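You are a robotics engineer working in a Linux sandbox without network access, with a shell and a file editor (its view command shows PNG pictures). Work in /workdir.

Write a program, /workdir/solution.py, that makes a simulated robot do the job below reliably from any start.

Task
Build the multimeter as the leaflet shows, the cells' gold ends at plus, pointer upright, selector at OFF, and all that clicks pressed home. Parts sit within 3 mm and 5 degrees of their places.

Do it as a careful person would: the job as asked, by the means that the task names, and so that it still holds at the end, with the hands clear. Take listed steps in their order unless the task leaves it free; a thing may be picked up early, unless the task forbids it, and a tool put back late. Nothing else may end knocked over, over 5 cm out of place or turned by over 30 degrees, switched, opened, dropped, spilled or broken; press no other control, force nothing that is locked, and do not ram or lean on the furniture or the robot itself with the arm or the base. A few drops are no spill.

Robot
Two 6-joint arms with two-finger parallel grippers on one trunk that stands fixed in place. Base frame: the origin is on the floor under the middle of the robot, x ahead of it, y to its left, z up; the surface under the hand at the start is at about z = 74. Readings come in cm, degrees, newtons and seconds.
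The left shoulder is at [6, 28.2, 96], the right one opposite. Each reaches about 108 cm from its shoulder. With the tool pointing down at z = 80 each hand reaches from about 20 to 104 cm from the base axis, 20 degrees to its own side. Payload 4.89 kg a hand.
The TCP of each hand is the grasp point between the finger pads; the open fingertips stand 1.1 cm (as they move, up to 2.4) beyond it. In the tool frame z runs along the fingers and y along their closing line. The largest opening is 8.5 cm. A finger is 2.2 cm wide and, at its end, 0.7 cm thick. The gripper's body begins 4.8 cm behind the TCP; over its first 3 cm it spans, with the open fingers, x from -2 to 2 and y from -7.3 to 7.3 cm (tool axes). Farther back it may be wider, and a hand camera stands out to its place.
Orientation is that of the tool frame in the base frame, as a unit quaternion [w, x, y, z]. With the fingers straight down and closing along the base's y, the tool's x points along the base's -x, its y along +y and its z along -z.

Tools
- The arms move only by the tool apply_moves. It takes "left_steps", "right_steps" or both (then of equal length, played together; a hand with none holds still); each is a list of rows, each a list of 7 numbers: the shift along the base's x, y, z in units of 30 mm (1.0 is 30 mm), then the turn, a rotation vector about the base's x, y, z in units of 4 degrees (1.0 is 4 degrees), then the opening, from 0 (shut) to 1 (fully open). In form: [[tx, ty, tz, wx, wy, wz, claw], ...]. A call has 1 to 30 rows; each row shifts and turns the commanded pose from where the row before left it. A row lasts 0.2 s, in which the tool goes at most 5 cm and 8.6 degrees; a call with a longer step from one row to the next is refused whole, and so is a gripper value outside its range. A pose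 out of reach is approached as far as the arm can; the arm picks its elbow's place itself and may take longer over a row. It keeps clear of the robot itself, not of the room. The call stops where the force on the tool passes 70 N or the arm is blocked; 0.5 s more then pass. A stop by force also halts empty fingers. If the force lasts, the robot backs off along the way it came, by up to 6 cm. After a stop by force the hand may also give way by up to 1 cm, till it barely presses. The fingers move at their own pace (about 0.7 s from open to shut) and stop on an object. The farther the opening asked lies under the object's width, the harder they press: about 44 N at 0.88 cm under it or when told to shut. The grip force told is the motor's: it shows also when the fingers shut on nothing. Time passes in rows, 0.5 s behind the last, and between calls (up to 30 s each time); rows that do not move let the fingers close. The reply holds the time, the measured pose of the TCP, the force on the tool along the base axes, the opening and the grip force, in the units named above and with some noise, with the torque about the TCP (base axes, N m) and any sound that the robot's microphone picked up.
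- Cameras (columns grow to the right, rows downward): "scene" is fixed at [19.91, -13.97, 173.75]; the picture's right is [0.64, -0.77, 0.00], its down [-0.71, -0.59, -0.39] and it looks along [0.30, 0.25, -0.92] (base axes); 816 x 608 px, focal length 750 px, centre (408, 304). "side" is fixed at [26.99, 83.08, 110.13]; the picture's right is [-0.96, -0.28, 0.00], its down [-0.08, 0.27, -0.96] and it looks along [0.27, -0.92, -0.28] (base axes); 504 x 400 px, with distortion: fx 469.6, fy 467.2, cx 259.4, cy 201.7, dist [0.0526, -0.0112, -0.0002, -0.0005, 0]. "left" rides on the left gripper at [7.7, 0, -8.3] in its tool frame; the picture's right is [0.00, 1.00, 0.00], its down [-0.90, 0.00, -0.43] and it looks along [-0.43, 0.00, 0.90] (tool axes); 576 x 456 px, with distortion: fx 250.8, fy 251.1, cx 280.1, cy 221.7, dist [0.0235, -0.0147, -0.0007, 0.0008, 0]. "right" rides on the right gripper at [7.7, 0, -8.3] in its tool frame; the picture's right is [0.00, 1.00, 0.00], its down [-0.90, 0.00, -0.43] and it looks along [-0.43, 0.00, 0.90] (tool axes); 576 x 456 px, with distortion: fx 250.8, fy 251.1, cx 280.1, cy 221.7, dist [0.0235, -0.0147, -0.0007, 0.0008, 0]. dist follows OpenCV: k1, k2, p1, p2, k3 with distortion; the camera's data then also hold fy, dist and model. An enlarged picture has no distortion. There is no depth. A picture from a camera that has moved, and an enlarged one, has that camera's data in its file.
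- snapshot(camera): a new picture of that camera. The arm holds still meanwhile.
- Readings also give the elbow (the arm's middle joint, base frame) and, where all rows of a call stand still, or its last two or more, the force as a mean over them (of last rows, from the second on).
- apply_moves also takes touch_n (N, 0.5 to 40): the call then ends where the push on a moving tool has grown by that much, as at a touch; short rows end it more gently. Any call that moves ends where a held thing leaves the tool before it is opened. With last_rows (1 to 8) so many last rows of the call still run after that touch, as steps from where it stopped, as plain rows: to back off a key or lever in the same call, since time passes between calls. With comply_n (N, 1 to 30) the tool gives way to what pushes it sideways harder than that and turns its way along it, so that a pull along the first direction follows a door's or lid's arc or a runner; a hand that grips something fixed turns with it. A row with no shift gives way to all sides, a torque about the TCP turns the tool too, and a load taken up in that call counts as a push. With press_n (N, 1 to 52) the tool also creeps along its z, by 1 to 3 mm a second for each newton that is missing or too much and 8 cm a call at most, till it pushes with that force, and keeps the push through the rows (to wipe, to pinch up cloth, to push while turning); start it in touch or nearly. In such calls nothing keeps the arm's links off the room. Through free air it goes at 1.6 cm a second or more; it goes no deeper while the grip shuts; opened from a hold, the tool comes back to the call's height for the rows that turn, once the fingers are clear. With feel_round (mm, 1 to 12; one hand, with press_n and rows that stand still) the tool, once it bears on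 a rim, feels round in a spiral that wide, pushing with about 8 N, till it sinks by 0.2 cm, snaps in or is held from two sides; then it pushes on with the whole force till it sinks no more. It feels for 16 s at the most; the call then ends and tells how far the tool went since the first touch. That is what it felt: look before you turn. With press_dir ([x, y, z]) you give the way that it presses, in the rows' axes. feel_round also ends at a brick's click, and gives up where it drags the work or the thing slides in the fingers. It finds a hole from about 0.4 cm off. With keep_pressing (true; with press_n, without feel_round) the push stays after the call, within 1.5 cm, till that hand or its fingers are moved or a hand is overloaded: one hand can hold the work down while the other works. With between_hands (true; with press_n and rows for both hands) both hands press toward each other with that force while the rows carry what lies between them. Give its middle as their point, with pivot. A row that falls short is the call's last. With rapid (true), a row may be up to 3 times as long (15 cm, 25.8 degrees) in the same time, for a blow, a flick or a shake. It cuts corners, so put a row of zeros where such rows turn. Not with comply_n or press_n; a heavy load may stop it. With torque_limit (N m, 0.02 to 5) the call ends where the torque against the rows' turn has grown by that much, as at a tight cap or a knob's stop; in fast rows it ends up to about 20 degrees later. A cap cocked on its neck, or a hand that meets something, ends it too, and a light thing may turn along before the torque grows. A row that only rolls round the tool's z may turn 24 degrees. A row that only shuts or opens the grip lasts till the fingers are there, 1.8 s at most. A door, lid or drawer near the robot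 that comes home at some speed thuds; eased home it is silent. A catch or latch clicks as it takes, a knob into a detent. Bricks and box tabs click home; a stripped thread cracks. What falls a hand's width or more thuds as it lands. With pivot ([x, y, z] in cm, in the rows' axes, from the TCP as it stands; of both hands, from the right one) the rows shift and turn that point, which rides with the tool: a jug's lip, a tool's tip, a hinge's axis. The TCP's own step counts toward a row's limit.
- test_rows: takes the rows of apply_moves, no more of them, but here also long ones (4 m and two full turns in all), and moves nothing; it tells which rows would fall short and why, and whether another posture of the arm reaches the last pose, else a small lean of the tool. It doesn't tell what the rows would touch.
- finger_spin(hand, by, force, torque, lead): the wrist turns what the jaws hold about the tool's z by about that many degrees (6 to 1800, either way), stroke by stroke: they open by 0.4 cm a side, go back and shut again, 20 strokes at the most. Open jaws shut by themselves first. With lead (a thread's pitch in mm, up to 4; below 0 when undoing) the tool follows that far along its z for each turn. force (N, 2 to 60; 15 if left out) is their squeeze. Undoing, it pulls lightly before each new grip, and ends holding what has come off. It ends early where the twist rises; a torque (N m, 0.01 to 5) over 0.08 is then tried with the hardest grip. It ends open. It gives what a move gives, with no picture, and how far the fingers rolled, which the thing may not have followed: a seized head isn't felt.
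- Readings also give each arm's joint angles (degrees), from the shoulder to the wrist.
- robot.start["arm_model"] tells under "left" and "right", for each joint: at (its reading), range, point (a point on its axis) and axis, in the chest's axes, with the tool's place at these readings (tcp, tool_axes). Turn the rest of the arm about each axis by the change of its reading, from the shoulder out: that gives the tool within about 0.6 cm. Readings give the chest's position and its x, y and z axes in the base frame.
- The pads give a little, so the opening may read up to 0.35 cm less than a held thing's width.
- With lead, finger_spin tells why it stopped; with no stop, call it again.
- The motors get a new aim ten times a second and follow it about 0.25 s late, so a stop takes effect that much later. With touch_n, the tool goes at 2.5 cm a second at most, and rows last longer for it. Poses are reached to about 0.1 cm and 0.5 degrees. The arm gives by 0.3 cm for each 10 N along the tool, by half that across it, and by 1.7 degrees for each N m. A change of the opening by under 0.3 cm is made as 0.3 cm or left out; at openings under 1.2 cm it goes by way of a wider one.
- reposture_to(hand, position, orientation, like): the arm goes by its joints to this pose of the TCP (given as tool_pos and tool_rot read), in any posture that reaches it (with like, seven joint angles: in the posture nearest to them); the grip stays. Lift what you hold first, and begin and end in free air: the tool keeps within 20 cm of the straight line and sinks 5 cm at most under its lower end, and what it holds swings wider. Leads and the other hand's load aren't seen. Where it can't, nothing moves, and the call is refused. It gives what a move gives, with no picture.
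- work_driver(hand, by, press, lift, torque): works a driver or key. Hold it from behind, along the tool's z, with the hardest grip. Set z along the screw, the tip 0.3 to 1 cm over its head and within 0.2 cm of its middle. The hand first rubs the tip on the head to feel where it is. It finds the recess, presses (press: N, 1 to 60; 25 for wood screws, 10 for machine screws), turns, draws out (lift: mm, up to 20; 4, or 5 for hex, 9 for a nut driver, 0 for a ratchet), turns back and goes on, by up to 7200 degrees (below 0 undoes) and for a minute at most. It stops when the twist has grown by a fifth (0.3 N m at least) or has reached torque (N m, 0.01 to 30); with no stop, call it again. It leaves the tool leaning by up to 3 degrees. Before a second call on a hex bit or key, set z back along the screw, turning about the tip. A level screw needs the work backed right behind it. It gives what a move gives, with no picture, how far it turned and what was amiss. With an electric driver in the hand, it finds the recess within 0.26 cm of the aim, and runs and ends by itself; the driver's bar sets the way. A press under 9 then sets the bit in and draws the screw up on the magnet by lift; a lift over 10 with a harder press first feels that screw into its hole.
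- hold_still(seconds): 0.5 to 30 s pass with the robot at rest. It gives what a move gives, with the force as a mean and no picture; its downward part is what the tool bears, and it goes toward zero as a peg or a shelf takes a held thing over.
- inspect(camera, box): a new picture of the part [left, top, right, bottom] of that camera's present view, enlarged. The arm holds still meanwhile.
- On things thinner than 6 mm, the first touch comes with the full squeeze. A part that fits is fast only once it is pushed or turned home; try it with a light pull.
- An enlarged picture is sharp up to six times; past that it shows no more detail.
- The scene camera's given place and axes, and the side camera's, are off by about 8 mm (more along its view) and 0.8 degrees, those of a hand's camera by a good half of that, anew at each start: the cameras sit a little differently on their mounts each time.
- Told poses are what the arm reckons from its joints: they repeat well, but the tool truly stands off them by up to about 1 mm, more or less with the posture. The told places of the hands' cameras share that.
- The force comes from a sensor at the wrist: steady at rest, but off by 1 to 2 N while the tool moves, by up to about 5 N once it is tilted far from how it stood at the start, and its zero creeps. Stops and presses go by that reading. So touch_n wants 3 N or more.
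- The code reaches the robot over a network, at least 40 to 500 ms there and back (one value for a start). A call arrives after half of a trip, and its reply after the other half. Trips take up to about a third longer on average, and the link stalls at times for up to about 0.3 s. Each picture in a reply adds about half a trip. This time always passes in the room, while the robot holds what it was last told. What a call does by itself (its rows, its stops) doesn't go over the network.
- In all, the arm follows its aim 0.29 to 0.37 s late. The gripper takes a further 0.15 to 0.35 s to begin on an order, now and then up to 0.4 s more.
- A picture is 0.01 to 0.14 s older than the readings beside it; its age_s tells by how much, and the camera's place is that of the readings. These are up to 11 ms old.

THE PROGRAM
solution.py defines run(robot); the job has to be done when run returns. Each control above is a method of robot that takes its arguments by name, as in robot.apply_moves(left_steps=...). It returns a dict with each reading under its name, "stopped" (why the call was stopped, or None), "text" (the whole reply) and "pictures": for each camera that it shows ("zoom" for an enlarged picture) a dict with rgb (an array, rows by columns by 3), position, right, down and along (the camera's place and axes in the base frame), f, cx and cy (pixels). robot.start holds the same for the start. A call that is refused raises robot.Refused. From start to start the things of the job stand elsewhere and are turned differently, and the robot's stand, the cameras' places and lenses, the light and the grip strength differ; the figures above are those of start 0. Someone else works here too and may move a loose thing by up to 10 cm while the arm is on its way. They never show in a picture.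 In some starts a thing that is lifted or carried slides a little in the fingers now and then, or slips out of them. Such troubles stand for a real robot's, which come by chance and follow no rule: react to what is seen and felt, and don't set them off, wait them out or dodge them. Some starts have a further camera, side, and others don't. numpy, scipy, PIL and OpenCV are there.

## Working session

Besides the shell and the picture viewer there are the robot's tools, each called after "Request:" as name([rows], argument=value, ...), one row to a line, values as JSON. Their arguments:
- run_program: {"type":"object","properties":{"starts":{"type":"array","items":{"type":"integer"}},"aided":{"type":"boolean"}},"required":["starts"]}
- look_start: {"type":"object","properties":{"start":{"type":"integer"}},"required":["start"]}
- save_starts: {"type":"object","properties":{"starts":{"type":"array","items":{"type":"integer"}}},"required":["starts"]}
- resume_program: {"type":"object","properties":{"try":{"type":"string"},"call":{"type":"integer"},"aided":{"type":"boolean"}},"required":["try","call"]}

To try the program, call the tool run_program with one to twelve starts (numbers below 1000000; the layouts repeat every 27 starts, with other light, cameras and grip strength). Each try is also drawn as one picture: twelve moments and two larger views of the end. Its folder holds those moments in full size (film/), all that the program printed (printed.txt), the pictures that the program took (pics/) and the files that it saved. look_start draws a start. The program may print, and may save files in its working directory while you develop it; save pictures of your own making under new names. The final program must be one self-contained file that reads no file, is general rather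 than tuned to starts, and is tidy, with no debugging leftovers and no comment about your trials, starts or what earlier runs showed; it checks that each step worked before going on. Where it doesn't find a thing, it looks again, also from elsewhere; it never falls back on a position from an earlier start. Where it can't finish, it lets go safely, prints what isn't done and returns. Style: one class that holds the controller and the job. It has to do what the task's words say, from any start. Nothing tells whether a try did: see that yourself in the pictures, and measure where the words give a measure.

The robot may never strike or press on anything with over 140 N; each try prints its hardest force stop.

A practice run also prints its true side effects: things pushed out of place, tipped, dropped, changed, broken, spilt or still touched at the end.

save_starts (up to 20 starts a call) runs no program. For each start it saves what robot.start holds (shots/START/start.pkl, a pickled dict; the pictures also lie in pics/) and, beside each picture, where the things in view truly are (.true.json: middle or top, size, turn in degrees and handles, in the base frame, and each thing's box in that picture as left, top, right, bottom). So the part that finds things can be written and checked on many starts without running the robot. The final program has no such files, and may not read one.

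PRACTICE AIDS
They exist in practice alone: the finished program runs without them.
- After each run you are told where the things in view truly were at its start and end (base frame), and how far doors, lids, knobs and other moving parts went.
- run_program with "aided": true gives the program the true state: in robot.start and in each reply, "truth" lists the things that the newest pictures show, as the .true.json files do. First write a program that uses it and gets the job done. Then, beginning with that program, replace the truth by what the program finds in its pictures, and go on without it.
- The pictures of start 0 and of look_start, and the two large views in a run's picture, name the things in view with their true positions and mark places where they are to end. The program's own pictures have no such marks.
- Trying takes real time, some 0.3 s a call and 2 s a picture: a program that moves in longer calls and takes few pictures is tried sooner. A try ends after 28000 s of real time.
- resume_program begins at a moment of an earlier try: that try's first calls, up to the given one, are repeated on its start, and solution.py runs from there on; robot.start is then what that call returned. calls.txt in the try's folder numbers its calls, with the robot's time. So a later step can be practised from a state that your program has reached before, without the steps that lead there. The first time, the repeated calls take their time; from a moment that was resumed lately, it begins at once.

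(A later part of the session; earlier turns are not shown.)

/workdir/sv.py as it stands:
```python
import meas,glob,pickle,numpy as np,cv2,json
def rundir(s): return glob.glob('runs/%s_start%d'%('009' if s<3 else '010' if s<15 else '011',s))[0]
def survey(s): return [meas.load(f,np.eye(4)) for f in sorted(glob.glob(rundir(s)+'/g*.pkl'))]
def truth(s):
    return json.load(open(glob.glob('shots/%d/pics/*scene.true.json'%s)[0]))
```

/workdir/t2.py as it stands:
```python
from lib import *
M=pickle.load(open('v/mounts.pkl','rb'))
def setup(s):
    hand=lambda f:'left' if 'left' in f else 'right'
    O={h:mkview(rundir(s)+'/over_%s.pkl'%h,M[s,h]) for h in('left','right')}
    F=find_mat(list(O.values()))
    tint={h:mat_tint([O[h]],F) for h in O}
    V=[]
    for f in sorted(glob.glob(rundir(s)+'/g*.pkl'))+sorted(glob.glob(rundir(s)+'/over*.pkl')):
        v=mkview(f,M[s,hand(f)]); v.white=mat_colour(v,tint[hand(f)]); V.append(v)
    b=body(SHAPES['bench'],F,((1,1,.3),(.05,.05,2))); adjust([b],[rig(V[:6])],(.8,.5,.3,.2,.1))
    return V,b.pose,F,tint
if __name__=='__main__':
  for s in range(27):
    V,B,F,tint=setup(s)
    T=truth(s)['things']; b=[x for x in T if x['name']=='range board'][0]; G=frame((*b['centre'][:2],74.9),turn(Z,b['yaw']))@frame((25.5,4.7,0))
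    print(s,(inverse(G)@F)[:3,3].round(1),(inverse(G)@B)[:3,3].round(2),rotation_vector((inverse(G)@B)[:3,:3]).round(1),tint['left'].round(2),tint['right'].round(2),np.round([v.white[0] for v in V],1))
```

```bash
cd /workdir; cat src/f_job.py
```

```text
# ---------------------------------------------------------------- the job

def seat(base, place, entry, axes=np.eye(3)):
    """Where a part sits on its base, and how far above that it first meets it."""
    return Record(base=base, pose=frame(place, axes), entry=entry)


ALONG_X = turn(Y, 90)
# The leaflet's steps, in order.
SEATS = dict(
    first_cell=seat('case', (-2.7, -6.85, 1.38), 1.3, ALONG_X), second_cell=seat('case', (2.7, -6.85, 1.38), 1.3, ALONG_X),
    movement=seat('case', (0, 4.6, 0.4), 0.55), battery=seat('case', (0, -4.5, 0.4), 0.65),
    board=seat('case', (0, 0, 1.2), 0.75), trimmer=seat('board', (2.7, 0, 0.3), 0.4),
    buzzer=seat('board', (-3.1, -1.0, 0.3), 0.4), fuse=seat('board', (-3.45, 1.2, 0.99), 0.35, ALONG_X),
    rotor=seat('board', (-0.3, 0, 0.3), 3.0), scale=seat('case', (0, 5.6, 2.2), 0.9),
    pointer=seat('movement', (0, -0.4, 2.05), 0.65), panel=seat('case', (0, 0, 0.4), 4.1),
    window=seat('case', (0, 5.55, 0.4), 3.3), cover=seat('case', (0, -5.55, 0.4), 3.3),
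    red_jack=seat('panel', (4.6, 1.3, 2.5), 0.7), black_jack=seat('panel', (4.6, -1.3, 2.5), 0.7),
    wheel=seat('trimmer', (0, 0, 2.1), 0.9), selector=seat('board', (-0.3, 0, 2.4), 0.9))
SIDES = ('left', 'right')
DOWN = turn(Y, 180)


def other(side):
    return SIDES[side == 'left']


def rows_along(start, poses, opening, pace):
    rows = []
    for pose in poses:
        shift, spin = pose[:3, 3] - start[:3, 3], rotation_vector(pose[:3, :3] @ start[:3, :3].T)
        count = int(np.ceil(max(np.linalg.norm(shift) / pace, np.linalg.norm(spin) / 8, 0.1)))
        rows += [[*(shift / 3 / count), *(spin / 4 / count), opening]] * count
        start = pose
    return rows


def camera_pose(picture):
    axes = np.array([picture[key] for key in ('right', 'down', 'along')]).T
    return frame(picture['position'], Rotation.from_matrix(axes).as_matrix())


def nearest_equivalent(kind, goal, pose):
    """Of the poses that are as good as the goal, the one closest to the given pose."""
    goals = goal @ symmetries(kind)
    goal = goals[np.argmax(np.sum(goals[:, :3, :3] * pose[:3, :3], (1, 2)))]
    return frame(goal[:3, 3], swing(pose[:3, 2], goal[:3, 2]) @ pose[:3, :3]) if FOLDS.get(kind, 1) > 4 else goal


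def levelled(model, pose):
    """The pose without the small lean that a fit leaves on a part that lies flat."""
    middle, limit = carry(pose, model.middle), np.degrees(0.12 / model.radius) + 0.5
    upright = np.argmax(np.abs(pose[2, :3]))
    axis = pose[:3, upright] * np.sign(pose[2, upright])
    options = (swing(axis, Z), swing(pose[:3, 2], unit(pose[:3, 2] * (1, 1, 0))))
    for spin in options[:1 + (upright != 2)]:
        if np.linalg.norm(rotation_vector(spin)) < limit:
            return frame(middle + spin @ (pose[:3, 3] - middle), spin @ pose[:3, :3])
    return pose


class MeterBuilder:
    """Finds the kit's parts with the hand cameras and fits them one by one. While one hand sets a
    part in, the other one looks on from the side."""

    def __init__(self, robot):
        self.robot, self.readings = robot, robot.start
        self.hands = {}
        for side in SIDES:
            picture = robot.start['pictures'][side]
            self.hands[side] = Record(
                chain=arm_chain(robot.start, side), camera=inverse(self.tool(side)) @ camera_pose(picture), mount=np.eye(4),
                focal=picture['f'], centre=np.array([picture['cx'], picture['cy']]), size=np.array(picture['rgb'].shape[1::-1]),
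                tint=None, opening=1.0, load=None)
        self.bench = self.leaflet = None
        self.parts, self.seated = {}, ['case']

    # ------------------------------------------------------------ readings and what is known of the room

    def tool(self, side):
        return tool_pose(self.readings, side)

    def width(self, side):
        return float(np.clip(self.readings[side + '_width'], 0, FULL_WIDTH))

    def arm(self, side):
        chain = self.hands[side].chain
        return posture(chain, np.array(self.readings[side + '_joint angles'])[chain.real])

    def gripper(self, side):
        return placed(stack(gripper_solids(self.width(side))), self.tool(side))

    def arm_solids(self, side):
        return joined([self.gripper(side), placed(stack([camera_solid()]), self.tool(side)), limbs(self.arm(side))])

    def solids(self, *without):
        return joined([room_solids(self.bench, self.leaflet)] + [
            placed(SHAPES[kind].solids, pose) for kind, pose in self.parts.items() if kind not in without])

    def middle(self, kind):
        return carry(self.parts[kind], SHAPES[kind].middle)

    def seat_of(self, kind):
        return self.parts[SEATS[kind].base] @ SEATS[kind].pose

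    # ------------------------------------------------------------ moving

    def play(self, rows, **options):
        """Plays rows for one or both hands. Tells why the robot stopped early, if it did."""
        length = max(len(some) for some in rows.values())
        rows = {side + '_steps': [[float(v) for v in row] for row in some + [[0] * 6 + some[-1][6:]] * (length - len(some))]
                for side, some in rows.items()}
        for first in range(0, length, 30):
            self.readings = self.robot.apply_moves(**{key: some[first:first + 30] for key, some in rows.items()}, **options)
            if self.readings['stopped']:
                return self.readings['stopped']
        return None

    def follow(self, paths, pace=4.0):
        stop = self.play({side: rows_along(self.tool(side), poses, self.hands[side].opening, pace) for side, poses in paths.items()})
        if stop:
            raise RuntimeError(stop)

    def shift(self, side, way, pace=1.0, **options):
        return self.play({side: rows_along(np.eye(4), [frame(way)], self.hands[side].opening, pace)}, **options)

    def set_width(self, side, width):
        self.hands[side].opening = float(np.clip(width / FULL_WIDTH, 0, 1))
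        self.shift(side, 0 * Z)

    def lower(self, side, height, gentle=1.0):
        """Goes straight down to this height, the last stretch slowly. Tells whether something is in
        the way, which only a second stop at the same place shows for sure."""
        opening, stopped_at = self.hands[side].opening, np.inf
        while stopped_at - self.tool(side)[2, 3] > 0.08:
            depth = self.tool(side)[2, 3] - height
            if stopped_at < np.inf or self.readings['stopped']:
                stopped_at = self.tool(side)[2, 3]
            path = [frame(-max(depth - gentle, 0) * Z), frame(-depth * Z)]
            rows = rows_along(np.eye(4), path[:1], opening, 0.5) + rows_along(path[0], path[1:], opening, 0.1)
            if not self.play({side: rows}, touch_n=5):
                return False
        return True

    def route(self, side, goal):
        """The lowest free way to the goal: up, across and down."""
        hand, start, here = self.hands[side], self.tool(side), self.arm(side)
        there = posture_for(hand.chain, goal)
        if there is None:
            return None
        count = 2 + int(max(np.linalg.norm((goal - start)[:2, 3]) / 4, np.abs(there.angles - here.angles).max() / 15))
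        shares = np.linspace(0, 1, count)
        axes = [posture(hand.chain, here.angles + share * (there.angles - here.angles)).tool[:3, :3] for share in shares]
        axes[0], axes[-1] = start[:3, :3], goal[:3, :3]
        partner = self.arm_solids(other(side))
        solids = joined([self.solids(hand.load and hand.load.kind), partner])
        solids, width = chosen(solids, ~solids.flat), max(self.width(side), hand.opening * FULL_WIDTH)
        cargo = carry(inverse(hand.load.hold), SHAPES[hand.load.kind].skin[::3]) if hand.load else np.zeros((1, 3))

        def free(poses, solids, margin):
            arm = here
            for pose in poses:
                arm = posture_for(hand.chain, pose, arm.angles)
                if not arm or min(clearance(arm, width, 0, solids), gaps(solids, carry(pose, cargo)).min()) < margin:
                    return False
            return True

        for rise in (0, 1, 2, 3.5, 5.5, 8, 12, 17, 23):
            height = max(start[2, 3], goal[2, 3]) + rise
            across = [frame((*(start + share * (goal - start))[:2, 3], height), turned) for share, turned in zip(shares, axes)]
            if free(across, solids, 0.9):
                legs = [[shifted(end, lift * Z) for lift in np.arange(4, height - end[2, 3], 4)] for end in (start, goal)]
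                if all(free(leg, partner, 0.9) for leg in legs):
                    return across[:1] + across + across[-1:] + [goal]
        return None

    def travel(self, side, goal):
        path = self.route(side, goal)
        if path is None:
            raise RuntimeError(f'no free way for the {side} hand')
        self.follow({side: path}, 3.0 if self.hands[side].load else 4.5)

    def parking(self, side):
        return frame(carry(self.bench, (42 * PAIR[side == 'right'], -5, 27)), DOWN)

    def park(self, side):
        if np.linalg.norm((self.tool(side) - self.parking(side))[:3, 3]) > 2:
            self.travel(side, self.parking(side))

    # ------------------------------------------------------------ looking

    def picture(self, side, corners):
        hand = self.hands[side]
        shot = self.robot.inspect(camera=side, box=[int(round(v)) for v in corners])['pictures']['zoom']
        view = Record(side=side, pose=camera_pose(shot) @ hand.mount, focal=shot['f'], centre=np.array([shot['cx'], shot['cy']]),
                      image=cv2.GaussianBlur(shot['rgb'].astype('f4'), (0, 0), 0.8),
                      hand=joined([self.gripper(side), self.arm_solids(other(side))]))
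        if hand.tint is not None:
            view.white = mat_colour(view, hand.tint)
        return view

    def look(self, side, point, half):
        """An enlarged picture that shows about so far on each side of the point."""
        hand = self.hands[side]
        whole = Record(pose=self.tool(side) @ hand.camera @ hand.mount, focal=hand.focal, centre=hand.centre)
        depth = (point - whole.pose[:3, 3]) @ whole.pose[:3, 2]
        extent = hand.size / 2 * np.clip(half * hand.focal / depth / (hand.size[1] / 2), 1 / 6, 0.99)
        middle = np.clip(pixels(whole, point), extent, hand.size - extent)
        return self.picture(side, [*(middle - extent), *(middle + extent)])

    def above(self, point, height, yaw):
        """The pose of a downward tool whose camera stands this high over the point."""
        axes = turn(Z, yaw) @ DOWN
        return frame(point + height * Z - axes @ CAMERA, axes)

    def calibrate(self):
        """Finds how each camera sits, from the finger pads, and then the mat and the leaflet."""
        self.follow({side: [shifted(self.tool(side), (116 - self.tool(side)[2, 3]) * Z), frame((44, y, 118), DOWN)]
                     for side, y in zip(SIDES, (22, -22))})
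        pad_views = {side: [] for side in SIDES}
        for opening, corners in ((0.3, (205, 225, 355, 343)), (1.0, (140, 215, 420, 390))):
            for hand in self.hands.values():
                hand.opening = opening
            self.play({side: [[0] * 6 + [opening]] for side in SIDES})
            for side in SIDES:
                view = self.picture(side, corners)
                view.marks = [body(shape(pad_solids(self.width(side)), 0.1), self.tool(side))]
                pad_views[side].append(view)
        for side, hand in self.hands.items():
            hand.mount = mount_from_pads(pad_views[side])[1]
            for view in pad_views[side]:
                view.pose = view.pose @ hand.mount
        views = [self.picture(side, (60, 0, 500, 340)) for side in SIDES]
        self.bench = find_mat(views)
        self.leaflet = find_leaflet(views, self.bench)
        for view in views:
            self.hands[view.side].tint = mat_tint([view], self.bench)
        return pad_views['left'] + pad_views['right']

    def survey(self, height=33, yaw=75):
        """Pictures of the whole bench from above, half of them with the hands turned round."""
        views = []
        for x, y, way in ((-28, -13, -1), (-9, -13, -1), (-9, 5, 1), (-28, 5, 1)):
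            goals = {side: self.above(carry(self.bench, (x + beside, y, 0)), height, way * yaw) for side, beside in zip(SIDES, (0, 37))}
            halfway = {side: frame((goal + self.tool(side))[:3, 3] / 2, DOWN) for side, goal in goals.items()}
            self.follow({side: [halfway[side]] * bool(np.trace(goal[:3, :3] @ self.tool(side)[:3, :3].T) < 1) + [goal]
                         for side, goal in goals.items()})
            views += [self.picture(side, (148, 0, 412, 208)) for side in SIDES]
        return views

    def identify(self, views, groups):
        for kinds in groups:
            kinds = [kind for kind in kinds if kind not in self.parts]
            for fit in tell_apart(kinds, views, self.bench, self.solids()) if kinds else []:
                self.parts[fit.kind] = levelled(fit.model, fit.pose)

    def feel_mat(self, side, clutter):
        """The height of the mat, felt with the fingertips at a bare spot."""
        solids = joined([self.solids(), clutter])
        spot = free_spot(self.bench, solids, carry(self.bench, (20 * PAIR[side == 'right'], -5, 0)))
        self.hands[side].opening = 0.15
        self.travel(side, frame(spot + 4 * Z, DOWN))
        self.lower(side, spot[2] + tip_reach(self.width(side)) - 0.8, 1.6)
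        height = self.tool(side)[2, 3] - tip_reach(self.width(side))
        self.park(side)
        return height

    def tune(self, views):
        """Refines the cameras' mounts together with the bench and the large parts."""
        bodies = [body(SHAPES[kind], pose, ((0.5, 0.5, 0.1), (0.3, 0.3, 3))) for kind, pose in self.parts.items()]
        bodies.append(body(SHAPES['bench'], self.bench, ((0.5, 0.5, 0.002), (0.01, 0.01, 1))))
        rigs = [rig([view for view in views if view.side == side], (0.3, 0.6)) for side in SIDES]
        adjust(bodies, rigs, (0.4, 0.3) + FINE)
        self.bench = levelled(SHAPES['bench'], bodies[-1].pose)
        self.parts = {kind: thing.pose for kind, thing in zip(self.parts, bodies)}
        for side, cameras in zip(SIDES, rigs):
            self.hands[side].mount = self.hands[side].mount @ cameras.offset
        for view in views:
            view.pose = view.pose @ rigs[SIDES.index(view.side)].offset

    def get_ready(self):
        pad_views = self.calibrate()
        views = self.survey()
        bench = body(SHAPES['bench'], self.bench, ((1, 1, 0.05), (0.05, 0.05, 2)))
        adjust([bench], [rig(views)], (0.8, 0.5, 0.3, 0.2))
        self.bench = bench.pose
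        self.identify(views, LOOKALIKES[:4])
        clutter = unexplained(views, self.bench, self.solids())
        self.park('right')
        self.bench[2, 3] = np.mean([self.feel_mat(side, clutter) for side in SIDES])
        self.parts['case'] = frame((*self.parts['case'][:2, 3], self.bench[2, 3]), self.parts['case'][:3, :3])
        self.tune(views + pad_views)
        self.identify(views, LOOKALIKES)

    def look_closely(self, kind):
        """Looks at a loose part from straight above, and brings it and its neighbours up to date."""
        point, model = self.middle(kind), SHAPES[kind]
        side = SIDES[int(carry(inverse(self.bench), point)[0] > 0)]
        self.park(other(side))
        self.hands[side].opening = 1.0
        self.travel(side, self.above(point, 20, 0))
        view = self.look(side, point, model.radius + 3.5)
        known = self.solids(kind)
        fits = [rate(kind, self.parts[kind], [view], known), recognise(kind, point, [view], known)]
        fit = max(fits, key=lambda thing: thing.merit + 0.05 * (thing is fits[0]))
        if fit.merit < 0.4:
            raise RuntimeError(f'the {kind} is not where it was')
        self.parts[kind] = levelled(model, fit.pose)
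        return view

    # ------------------------------------------------------------ handling a part

    def plan(self, kind):
        """A transfer that brings the part to its seat or, failing that, nearer to lying as it has to."""
        model, pose, goal = SHAPES[kind], self.parts[kind], self.seat_of(kind)
        solids, chains = self.solids(kind), {side: hand.chain for side, hand in self.hands.items()}
        up = goal[2, :3]
        tilt = min(angle_between(same[2, :3], up) for same in pose @ symmetries(kind))
        pinned = kind.endswith('jack')

        def seats(_):
            lifts = [lift for lift in (0, 0.15, 0.3) if lift < SEATS[kind].entry - 0.15]
            poses = np.array([shifted(same, lift * Z) for lift in lifts for same in goal @ symmetries(kind)])
            return poses, np.repeat(2 * np.array(lifts), len(poses) // len(lifts)), 2.0

        def rests(grasp):
            closing, stand = grasp.axes[:, 1], swing(up, Z)
            ways = [(stand @ turn(closing, a), 0.012 * abs(a)) for a in (0, -12, 12, -24, 24) if not pinned]
            ways += [(stand @ turn(closing, a), 1.5) for a in (-105, -90, 90, 105) if tilt > 110 or pinned]
            ways += [(swing(pose[2, :3], Z), 3.0)] * (not pinned)
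            poses = np.array([rests_at(model, spot, axes) for axes, _ in ways])
            return poses.reshape(-1, 4, 4), np.repeat([cost for _, cost in ways], poses.shape[1]), 1.0

        plan = plan_transfer(kind, pose, seats, solids, chains) if tilt < 55 or pinned else None
        if plan:
            plan.final = True
            return plan
        spot = free_spot(self.bench, solids, self.middle(kind))
        plan = plan_transfer(kind, pose, rests, solids, chains)
        if plan is None:
            raise RuntimeError(f'no grip on the {kind}')
        plan.final = False
        return plan

    def pick(self, kind, plan, top_view):
        side, model, hand = plan.side, SHAPES[kind], self.hands[plan.side]
        goal = plan.take.part @ plan.hold
        spare = next((s for s in (0.6, 0.45, 0.3) if clearance(plan.take.arm, plan.width, s, self.solids(kind)) > min(plan.take.gap, 0.25) - 0.05), SPARE)
        self.park(other(side))
        hand.opening = (plan.width + 2 * spare) / FULL_WIDTH
        height = carry(self.parts[kind], model.skin)[:, 2].max() + 1.5 - carry(goal, tip_reach(plan.width) * Z)[2]
        self.travel(side, shifted(goal, height * Z))
        view = self.look(side, self.middle(kind), model.radius + 1.5)
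        thing = body(model, plan.take.part, (0.2, 5))
        adjust([thing], [rig([view]), rig([top_view], (0.03, 0.1))], FINE, nearby(self.solids(kind), self.middle(kind), model.radius + 6))
        if thing.match < 0.4:
            raise RuntimeError(f'the {kind} is not where it was')
        self.parts[kind] = levelled(model, thing.pose)
        goal = self.parts[kind] @ plan.hold
        self.follow({side: [shifted(goal, height * Z)]})
        if self.lower(side, goal[2, 3], 0.6):
            self.shift(side, 0.15 * Z)
        self.set_width(side, plan.width - 0.4)
        if abs(self.width(side) - plan.width + 0.12) > 0.35:
            raise RuntimeError(f'the fingers did not close on the {kind}')
        hand.load = Record(kind=kind, hold=shifted(plan.hold, plan.hold[:3, :3] @ ((inverse(goal) @ self.tool(side))[:3, 3] * (1, 0, 1))), width=plan.width)
        self.follow({side: [shifted(self.tool(side), 1.5 * Z)]}, 0.5)

    def release(self, side):
        """Opens the fingers a little and draws them up."""
        hand = self.hands[side]
        load, hand.load = hand.load, None
        self.parts[load.kind] = self.tool(side) @ inverse(load.hold)
        self.set_width(side, load.width + 2 * SPARE)
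        top = carry(self.parts[load.kind], SHAPES[load.kind].skin)[:, 2].max()
        rise = top + 1.8 - carry(self.tool(side), tip_reach(load.width) * Z)[2]
        self.follow({side: [shifted(self.tool(side), rise * Z)]}, 0.6)

    def put_down(self, plan):
        side, load = plan.side, self.hands[plan.side].load
        goal = plan.put.part @ load.hold
        self.travel(side, shifted(goal, 2 * Z))
        self.lower(side, goal[2, 3] - 0.1, 0.6)
        self.release(side)

    def watch(self, side, kind, pose):
        """Brings the free hand to where its camera sees the held part from another direction."""
        model, helper = SHAPES[kind], other(side)
        point, outward = carry(pose, model.middle), PAIR[helper == 'left']
        first = unit(carry(self.tool(side), CAMERA) - point)
        screens = joined([self.solids(kind), self.arm_solids(side)])
        screens, options = chosen(screens, ~screens.flat), []
        for bearing, slope in itertools.product(range(20, 141, 15), (28, 40, 55)):
            way = turn(Z, bearing * outward) @ turn(Y, -slope) @ X
            eye = Record(pose=frame(point + 33 * way, swing(Z, -way)), focal=1, centre=np.full(2, 50), image=np.zeros((99, 99)))
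            shown = len(outline(model, pose, eye, screens).points) / len(model.edges.core)
            options.append((-(shown + 0.02) * np.linalg.norm(np.cross(way, first)), way))
        self.hands[helper].opening = 1.0
        for _, way in sorted(options, key=lambda option: option[0]):
            for roll in (0, 60, -60, 110, -110):
                sideways = unit(np.cross(Z, way))
                axes = np.array([np.cross(sideways, -way), sideways, -way]).T @ turn(Z, roll)
                arm = posture_for(self.hands[helper].chain, frame(point + 33 * way - axes @ CAMERA, axes))
                if arm and clearance(arm, FULL_WIDTH, 0, screens) > 3:
                    path = self.route(helper, arm.tool)
                    if path:
                        self.follow({helper: path}, 4.5)
                        return
        raise RuntimeError('no place to look on from')

    def sight(self, side, kind, thing):
        """Fits a part and the meter to both hands' pictures, in the frame of the working hand's camera."""
        model = SHAPES[kind]
        views = [self.look(hand, middle_of(thing), model.radius + 2.2) for hand in (side, other(side))]
        case = self.parts['case']
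        pieces = [(SHAPES[name], inverse(case) @ self.parts[name]) for name in self.seated]
        meter = body(merged(pieces), case, ((0.3, 0.3, 0.08), (0.2, 0.2, 1)))
        rigs = [rig(views[:1]), rig(views[1:], (0.1, 0.3))]
        adjust([meter, thing], rigs, (0.3,) + FINE)
        for name, (_, pose) in zip(self.seated, pieces):
            self.parts[name] = meter.pose @ pose
        return thing

    def align(self, side, height):
        """Brings the held part right over its seat, at this height."""
        load = self.hands[side].load
        for _ in range(4):
            tool = self.tool(side)
            thing = self.sight(side, load.kind, body(SHAPES[load.kind], tool @ inverse(load.hold), ((0.2, 0.1, 0.2), (1.5, 6, 1.5)), tool[:3, :3]))
            load.hold = inverse(thing.pose) @ tool
            goal = shifted(nearest_equivalent(load.kind, self.seat_of(load.kind), thing.pose), height * Z)
            error = np.linalg.norm((carry(goal, SHAPES[load.kind].skin) - carry(thing.pose, SHAPES[load.kind].skin))[:, :2], axis=1).max()
            self.follow({side: [goal @ load.hold]}, 0.5)
            if error < 0.08:
                return

    def insert(self, kind, plan):
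        side, load, entry = plan.side, self.hands[plan.side].load, SEATS[kind].entry
        goal = nearest_equivalent(kind, self.seat_of(kind), plan.put.part)
        lift = (plan.put.part - goal)[2, 3]
        self.travel(side, shifted(goal, (entry + 0.6) * Z) @ load.hold)
        self.watch(side, kind, shifted(goal, (entry + 0.6) * Z))
        self.align(side, entry + 0.3)
        self.lower(side, self.tool(side)[2, 3] - (entry + 0.3 - lift + 0.1), 1.0)
        self.push(side, kind)
        self.release(side)
        thing = self.sight(side, kind, body(SHAPES[kind], self.parts[kind], (0.3, 5)))
        self.parts[kind] = thing.pose
        self.seated.append(kind)

    def push(self, side, kind):
        for force in (8, 16, 28):
            self.play({side: [[0] * 6 + [self.hands[side].opening]] * 5}, press_n=force, press_dir=[0, 0, -1])

    def fit(self, kind):
        for _ in range(4):
            view = self.look_closely(kind)
            plan = self.plan(kind)
            self.pick(kind, plan, view)
            if plan.final:
                self.insert(kind, plan)
                return
            self.put_down(plan)

    def build(self):
        self.get_ready()
        for kind in SEATS:
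            self.fit(kind)


def run(robot):
    MeterBuilder(robot).build()
```

```bash
cd /workdir; cat dev.py; cat t3.py; cat lib.py; cat t9.py
```

```text
# ================================================================ development only
import pickle, time, traceback, re
np.set_printoptions(precision=2, suppress=True, linewidth=200)
NAMES={'meter case':'case','block battery':'battery','switch rotor':'rotor','scale plate':'scale','round cell':'cell','battery cover':'cover','range board':'board','meter fuse':'fuse','buzzer':'buzzer','zero trimmer':'trimmer','range panel':'panel','range selector':'selector','zero wheel':'wheel','red jack':'red_jack','black jack':'black_jack'}
class Spy:
    def __init__(s, r): s.r=r; s.start=r.start; s.Refused=r.Refused; s.n=0; s.truth={}; s.log=open('log.txt','w')
    def note(s,*a): print('#%d'%s.n,*a,file=s.log,flush=True)
    def __getattr__(s, name):
        def call(**k):
            z=getattr(s.r,name)(**k); s.n+=1
            if z.get('truth'): s.truth=z['truth']
            if name!='inspect':
                o={a:b for a,b in k.items() if 'steps' not in a}; hs=[h for h in SIDES if h+'_steps' in k] or SIDES
                extra=[l.replace('; the commanded pose is now the measured one','').replace('the force on the tool changed by as much as was asked','TOUCH') for l in z['text'].split('\n') if l and not re.match(r'(t:|left_|right_|chest|left joints|right joints)',l) and 'joints allow' not in l]
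                if o or extra or z['stopped'] or name!='apply_moves' or not np.any(np.array(k[hs[0]+'_steps'])[:,:6]):
                    s.note('   ',name if name!='apply_moves' else '',o or '',*[(h[0],z[h+'_tool_pos'],'F',z[h+'_contact_force'],'w',z[h+'_width'],z[h+'_finger_force']) for h in hs],extra or '')
            return z
        return call
def overlay(v,items):
    im=np.clip(v.image[...,::-1],0,255); im=(255*(im/255)**.75).astype('u1').copy()
    for k,(m,T) in enumerate(items):
        S=joined([v.hand]+[placed(chosen(a.solids,~a.solids.flat),b) for j,(a,b) in enumerate(items) if j!=k])
        s=outline(m,T,v,S)
        if len(s.points)<3: continue
        o,d,px=edge_offsets(v,s,.04)
        for i,p in enumerate(pixels(v,s.points)): cv2.circle(im,(int(p[0]*8),int(p[1]*8)),6,(0,0,255) if abs(o[i])>.025+.6*px or d[i]<.1 else (0,255,0),-1,cv2.LINE_AA,3)
    return im
def rel(a,b):
    d=inverse(a)@b; return '%s %s'%(a[:3,:3]@d[:3,3] @ DEV.parts['case'][:3,:3], rotation_vector(b[:3,:3]@a[:3,:3].T)@DEV.parts['case'][:3,:3])
_adjust=adjust
def adjust(bodies,rigs,windows,screens=None):
    before=[b.pose for b in bodies]; views=[[Record(**vars(v)) for v in r.views] for r in rigs]; saved=[Record(**vars(b)) for b in bodies]
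    _adjust(bodies,rigs,windows,screens)
    who=traceback.extract_stack()[-2].name
    if who in('pick','sight','sight_part'):
        DEV.robot.note('  fit',who,*['[%s m%.2f n%d]'%(rel(p,b.pose),b.match,b.count) for p,b in zip(before,bodies)],'cam',*['%s%s'%(r.offset[:3,3],rotation_vector(r.offset[:3,:3])) for r in rigs[1:]])
        tag='%04d_%s_%s'%(DEV.robot.n,DEV.now,who)
        ims=[cv2.resize(overlay(v,[(b.model,b.pose) for b in bodies]),(576,454)) for r in rigs for v in r.views]
        cv2.imwrite(tag+'.jpg',np.hstack(ims))
        for vs in views:
            for v in vs: v.image=v.image.astype('f2')
        if SAVE: pickle.dump(dict(views=views,bodies=saved,stiff=[r.stiffness for r in rigs],after=[b.pose for b in bodies],screens=screens,parts=dict(DEV.parts),seated=list(DEV.seated),tools={h:DEV.tool(h) for h in SIDES},widths={h:DEV.width(h) for h in SIDES}),open(tag+'.pkl','wb'))
SAVE=True
class Dev(MeterBuilder):
    now=''
    def dump(s):
        pickle.dump(dict(parts=s.parts,seated=s.seated,bench=s.bench,leaflet=s.leaflet,hands=s.hands,n=s.robot.n),open('state_%04d.pkl'%s.robot.n,'wb'))
    def get_ready(s):
        if RESUME: return
        super().get_ready(); s.robot.note('ready; bench',s.bench[:3,3],'missing',[k for k in SEATS if k not in s.parts]); s.against_truth()
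    def against_truth(s,only=None):
        for t in s.robot.truth['things'] if isinstance(s.robot.truth,dict) else s.robot.truth:
            k=NAMES.get(t['name']); ks=[n for n in s.parts if n==k or k=='cell' and 'cell' in n]
            if not ks: continue
            k=min(ks,key=lambda n:np.linalg.norm(s.middle(n)-t['centre']))
            if only is None or k==only: s.robot.note('  truth',k,'err',s.middle(k)-t['centre'],'tilt %.0f vs %.0f'%(angle_between(s.parts[k][:3,2],Z),t['tilt']),'in case',carry(inverse(s.parts['case']),t['centre']))
    def fit(s,kind):
        if kind in s.seated: return
        s.now=kind; s.dump(); s.robot.note('=====',kind,'t',s.readings['t'],'cpu %.0f'%time.process_time()); r=None
        for attempt in range(3):
            try: r=super().fit(kind); break
            except RuntimeError as e:
                s.robot.note('  TROUBLE',e,traceback.extract_tb(e.__traceback__)[2].name)
                for h in SIDES:
                    if s.hands[h].load: s.release(h)
                    s.shift(h,3*Z)
                if attempt==2: raise
        if kind in s.parts: s.robot.note('  result',kind,rel(nearest_equivalent(kind,s.seat_of(kind),s.parts[kind]),s.parts[kind])); s.against_truth(kind)
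        if kind==LAST: raise KeyboardInterrupt
        return r
    def push(s,side,kind):
        ld=s.hands[side].load; p=s.tool(side)@inverse(ld.hold); s.robot.note('  before push',rel(nearest_equivalent(kind,s.seat_of(kind),p),p)); super().push(side,kind)
    def look_closely(s,kind):
        old=s.parts[kind]; v=super().look_closely(kind); s.robot.note('  close',kind,'moved',s.middle(kind)-carry(old,SHAPES[kind].middle),'tilt %.0f'%angle_between(s.parts[kind][:3,2],Z))
        cv2.imwrite('%04d_%s_top.jpg'%(s.robot.n,kind),overlay(v,[(SHAPES[kind],s.parts[kind])])); return v
    def plan(s,kind):
        p=super().plan(kind); lean=lambda a:angle_between(a.arm.tool[:3,2],-Z)
        s.robot.note('  plan %s%.1f %s lean %.0f/%.0f gap %.2f/%.2f w%.2f'%('S' if p.final else 'R',p.cost,p.side,lean(p.take),lean(p.put),p.take.gap,p.put.gap,p.width),'tip',carry(p.hold,tip_reach(p.width)*Z)); return p
def run(robot):
    global DEV
    if RESUME:
        DEV=Dev.__new__(Dev); DEV.robot=Spy(robot); DEV.readings=robot.start; vars(DEV).update(pickle.loads(RESUME)); DEV.robot.n=DEV.n
    else: DEV=Dev(Spy(robot))
    try: DEV.build()
    except KeyboardInterrupt: pass
    except Exception: DEV.robot.note(traceback.format_exc()); print(traceback.format_exc()[-600:])
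from lib import *
import lib
from t2 import setup,M
NAMES={'meter case':'case','block battery':'battery','switch rotor':'rotor','scale plate':'scale','round cell':'cell','battery cover':'cover','range board':'board','meter fuse':'fuse','buzzer':'buzzer','zero trimmer':'trimmer','range panel':'panel','range selector':'selector','zero wheel':'wheel','red jack':'red_jack','black jack':'black_jack'}
_settle=lib.settle; LOG={}
def settle(fit,views,known):
    flat=rate(fit.model,lying_flat(fit.model,fit.pose,known),views,known,True); LOG[id(fit.model)]=(fit.merit-flat.merit,angle_between(fit.pose[:3,2],Z)); return _settle(fit,views,known)
lib.settle=settle
def run(s,verbose=False):
    t0=time.time()
    V,B,F,tint=setup(s); B[2,3]=74.95
    Lf=find_leaflet(V[6:],B); known=room_solids(B,Lf); T=truth(s)['things']; found={}; line=[]
    for kinds in LOOKALIKES:
        if kinds[0]=='battery':
            hs=[('left' if 'left' in f else 'right') for f in sorted(glob.glob(rundir(s)+'/g*.pkl'))]; R=[]
            for h in('left','right'):
                W=[mkview(rundir(s)+'/f%d_%s.pkl'%(w,h),M[s,h]) for w in (30,100)]
                for v in W: v.marks=[body(shape(pad_solids(v.width),.1),v.tool)]
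                R.append(rig([v for v,k in zip(V,hs) if k==h]+W,(.3,.6)))
            bs=[body(f.model,f.pose,((.5,.5,.02),(.1,.1,3))) for f in found.values()]+[body(SHAPES['bench'],B,((.5,.5,.002),(.01,.01,1)))]
            adjust(bs,R,(.3,.2,.14,.1,.07,.05))
            for v,k in zip(V,hs): v.pose=v.pose@R[k=='right'].offset
            B=bs[-1].pose; known=room_solids(B,Lf)
            for f,b in zip(found.values(),bs): f.pose=b.pose; known=joined([known,placed(f.model.solids,f.pose)])
        fits=tell_apart({k:SHAPES[k] for k in kinds},V[:6],B,known)
        line+=[k+':NONE' for k in kinds if k not in fits]
        for kind,f in fits.items():
            found[kind]=f; known=joined([known,placed(f.model.solids,f.pose)])
            c=middle_of(f); tt=[t for t in T if NAMES[t['name']]==kind or NAMES[t['name']]=='cell' and 'cell' in kind]
            d,ft=LOG[id(f.model)]; tilt=angle_between(f.pose[:3,2],Z)
            if not tt:
                if f.merit<.55 or not f.flat or kind=='pointer' and tilt>5: line.append('%s:m%.2f t%.0f d%.2f'%(kind,f.merit,tilt,d))
                continue
            t=min(tt,key=lambda t:np.linalg.norm(c-t['centre'])); e=c-t['centre']
            lying='cell' in kind or kind=='fuse'; want=90 if lying else t['tilt']
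            yaw=(np.degrees(np.arctan2(f.pose[1,0],f.pose[0,0]))-t['yaw']+180)%360-180 if kind in('case','board','scale','panel','selector') and want==0 else 0
            if np.abs(e).max()>.3 or f.merit<.5 or abs(tilt-want)>6 or abs(yaw)>5 or not f.flat: line.append('%s:e%.1f m%.2f t%.0f/%.0f(%.0f d%.2f)'%(kind,np.linalg.norm(e),f.merit,tilt,want,ft,d)+(' YAW%.0f'%yaw if abs(yaw)>5 else ''))
    print(s,'%.0fs'%(time.time()-t0),' | '.join(line),flush=True)
    pickle.dump((B,Lf,{k:f.pose for k,f in found.items()}),open('v/found%d.pkl'%s,'wb'))
    return V,found
if __name__=='__main__':
    S=[int(a) for a in sys.argv[1:]]
    for s in S: V,found=run(s,len(S)==1)
    if len(S)==1: grid([draw(v,[(f.model,f.pose) for f in found.values()]) for v in V[:6]],3)
import glob,pickle,json,time,sys
for f in sorted(glob.glob('/workdir/src/[a-f]_*.py')): exec(compile(open(f).read(),f,'exec'))
np.set_printoptions(precision=3,suppress=True,linewidth=170)
from sv import rundir,truth
def mkview(f,mount=np.eye(4)):
    v=pickle.load(open(f,'rb')); told=frame(v['position'],Rotation.from_matrix(np.array([v['right'],v['down'],v['along']]).T).as_matrix())
    tool=frame(*v['tool']); w=v.get('width') or 8.53
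    return Record(pose=told@mount,focal=v['f'],centre=np.array([v['cx'],v['cy']]),image=cv2.GaussianBlur(v['rgb'].astype('f4'),(0,0),.8),rgb=v['rgb'],hand=placed(stack(gripper_solids(w)),tool),tool=tool,width=w)
def draw(v,items,gain=1.,im=None,screens=None):
    if im is None: im=np.clip(v.image[...,::-1]*gain,0,255).astype('u1').copy()
    for m,T in items:
        s=outline(m,T,v,screens)
        if len(s.points)<3: continue
        o,d,px=edge_offsets(v,s,.04)
        for k,p in enumerate(pixels(v,s.points)): cv2.circle(im,(int(p[0]*8),int(p[1]*8)),6,(0,0,255) if abs(o[k])>.025+.6*px or d[k]<.1 else (0,255,0),-1,cv2.LINE_AA,3)
    return im
def grid(ims,cols,out='/workdir/v/a.png',size=(576,454)):
    ims=[cv2.resize(i,size,interpolation=cv2.INTER_AREA) for i in ims]; ims+=[ims[0]*0]*(-len(ims)%cols); cv2.imwrite(out,np.vstack([np.hstack(ims[i:i+cols]) for i in range(0,len(ims),cols)]))
from lib import *
start=pickle.load(open('shots/0/start.pkl','rb'))
for s in map(int,sys.argv[1:]):
    start=pickle.load(open('shots/%d/start.pkl'%s,'rb'))
    m=MeterBuilder(Record(start=start)); m.bench,m.leaflet,P=pickle.load(open('v/found%d.pkl'%s,'rb')); m.parts={k:levelled(SHAPES[k],p) for k,p in P.items()}
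    out=[]
    for k in SEATS:
        if k not in m.parts: m.parts[k]=m.seat_of(k); out.append(k+':missing'); continue
        line=''
        for n in range(4):
            t0=time.time()
            try: p=m.plan(k)
            except RuntimeError as e: line+=' FAIL'; break
            lean=lambda a:angle_between(a.arm.tool[:3,2],-Z)
            line+=' %s%.1f %s %.0f/%.0f g%.2f/%.2f'%('S' if p.final else 'R',p.cost,p.side[0],lean(p.take),lean(p.put),p.take.gap,p.put.gap)+(' %.0fs'%(time.time()-t0) if time.time()-t0>5 else '')
            if p.final: break
            q=p.put.part; up=np.argmax(np.abs(q[2,:3])); A=swing(q[:3,up]*np.sign(q[2,up]),Z)@q[:3,:3]; c=carry(q,SHAPES[k].middle)
            m.parts[k]=frame(c*(1,1,0)+m.bench[2,3]*Z-A@SHAPES[k].middle*(1,1,0)-(SHAPES[k].skin@A.T)[:,2].min()*Z,A)
        if len(sys.argv)==2 or not p.final or n>0 or p.cost>1.2: out.append(k+':'+line)
        m.parts[k]=m.seat_of(k)
    print(s,('\n' if len(sys.argv)==2 else ' | ').join(out),flush=True)
```

```bash
cd /workdir; ls runs | tail -20; ls runs/018_start10 | head -80; ls v | head -80; cat t2.py; cat sv.py
```

```text
011_start17
011_start18
011_start19
011_start20
011_start21
011_start22
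011_start23
011_start24
011_start25
011_start26
012_start4
013_start4
014_start0
014_start8
015_start3
016_start3
017_start3
018_start10
018_start14
018_start3
0032_first_cell_top.jpg
0035_first_cell_pick.jpg
0035_first_cell_pick.pkl
0043_first_cell_sight.jpg
0043_first_cell_sight.pkl
0046_first_cell_sight.jpg
0046_first_cell_sight.pkl
0056_first_cell_sight.jpg
0056_first_cell_sight.pkl
0059_second_cell_top.jpg
0063_second_cell_pick.jpg
0063_second_cell_pick.pkl
0071_second_cell_sight.jpg
0071_second_cell_sight.pkl
0074_second_cell_sight.jpg
0074_second_cell_sight.pkl
0085_second_cell_sight.jpg
0085_second_cell_sight.pkl
0088_movement_top.jpg
0090_movement_pick.jpg
0090_movement_pick.pkl
0101_movement_top.jpg
0103_movement_pick.jpg
0103_movement_pick.pkl
0111_movement_sight.jpg
0111_movement_sight.pkl
0114_movement_sight.jpg
0114_movement_sight.pkl
0117_movement_sight.jpg
0117_movement_sight.pkl
0127_movement_sight.jpg
0127_movement_sight.pkl
0130_battery_top.jpg
0132_battery_pick.jpg
0132_battery_pick.pkl
0141_battery_sight.jpg
0141_battery_sight.pkl
0144_battery_sight.jpg
0144_battery_sight.pkl
0154_battery_sight.jpg
0154_battery_sight.pkl
0158_board_top.jpg
0160_board_pick.jpg
0160_board_pick.pkl
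0168_board_sight.jpg
0168_board_sight.pkl
0171_board_sight.jpg
0171_board_sight.pkl
0180_board_sight.jpg
0180_board_sight.pkl
0183_trimmer_top.jpg
0185_trimmer_pick.jpg
0185_trimmer_pick.pkl
0195_trimmer_top.jpg
0197_trimmer_pick.jpg
0197_trimmer_pick.pkl
0205_trimmer_sight.jpg
0205_trimmer_sight.pkl
0208_trimmer_sight.jpg
0208_trimmer_sight.pkl
0218_trimmer_sight.jpg
0218_trimmer_sight.pkl
0221_buzzer_top.jpg
0223_buzzer_pick.jpg
0223_buzzer_pick.pkl
0231_buzzer_sight.jpg
0231_buzzer_sight.pkl
0234_buzzer_sight.jpg
0234_buzzer_sight.pkl
0243_buzzer_sight.jpg
0243_buzzer_sight.pkl
0246_fuse_top.jpg
0248_fuse_pick.jpg
0248_fuse_pick.pkl
0256_fuse_sight.jpg
0256_fuse_sight.pkl
0259_fuse_sight.jpg
0259_fuse_sight.pkl
0262_fuse_sight.jpg
0262_fuse_sight.pkl
a.png
a1.png
a2.png
a20.png
a3.png
a4.png
b.png
b0.png
b1.png
b2.png
b3.png
b4.png
b5.png
b6.png
b7.png
b8.png
big.png
c.png
casem.png
d.png
found0.pkl
found1.pkl
found10.pkl
found11.pkl
found12.pkl
found13.pkl
found14.pkl
found15.pkl
found16.pkl
found17.pkl
found18.pkl
found19.pkl
found2.pkl
found20.pkl
found21.pkl
found22.pkl
found23.pkl
found24.pkl
found25.pkl
found26.pkl
found3.pkl
found4.pkl
found5.pkl
found6.pkl
found7.pkl
found8.pkl
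found9.pkl
lab0.pkl
lab1.pkl
lab10.pkl
lab11.pkl
lab12.pkl
lab13.pkl
lab14.pkl
lab15.pkl
lab16.pkl
lab17.pkl
lab18.pkl
lab19.pkl
lab2.pkl
lab20.pkl
lab21.pkl
lab22.pkl
lab23.pkl
lab24.pkl
lab25.pkl
lab26.pkl
lab3.pkl
lab4.pkl
lab5.pkl
lab6.pkl
lab7.pkl
lab8.pkl
lab9.pkl
leaf.png
mounts.pkl
o0.png
o1.png
o1.txt
o2.png
from lib import *
M=pickle.load(open('v/mounts.pkl','rb'))
def setup(s):
    hand=lambda f:'left' if 'left' in f else 'right'
    O={h:mkview(rundir(s)+'/over_%s.pkl'%h,M[s,h]) for h in('left','right')}
    F=find_mat(list(O.values()))
    tint={h:mat_tint([O[h]],F) for h in O}
    V=[]
    for f in sorted(glob.glob(rundir(s)+'/g*.pkl'))+sorted(glob.glob(rundir(s)+'/over*.pkl')):
        v=mkview(f,M[s,hand(f)]); v.white=mat_colour(v,tint[hand(f)]); V.append(v)
    b=body(SHAPES['bench'],F,((1,1,.3),(.05,.05,2))); adjust([b],[rig(V[:6])],(.8,.5,.3,.2,.1))
    return V,b.pose,F,tint
if __name__=='__main__':
  for s in range(27):
    V,B,F,tint=setup(s)
    T=truth(s)['things']; b=[x for x in T if x['name']=='range board'][0]; G=frame((*b['centre'][:2],74.9),turn(Z,b['yaw']))@frame((25.5,4.7,0))
    print(s,(inverse(G)@F)[:3,3].round(1),(inverse(G)@B)[:3,3].round(2),rotation_vector((inverse(G)@B)[:3,:3]).round(1),tint['left'].round(2),tint['right'].round(2),np.round([v.white[0] for v in V],1))
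import meas,glob,pickle,numpy as np,cv2,json
def rundir(s): return glob.glob('runs/%s_start%d'%('009' if s<3 else '010' if s<15 else '011',s))[0]
def survey(s): return [meas.load(f,np.eye(4)) for f in sorted(glob.glob(rundir(s)+'/g*.pkl'))]
def truth(s):
    return json.load(open(glob.glob('shots/%d/pics/*scene.true.json'%s)[0]))
```

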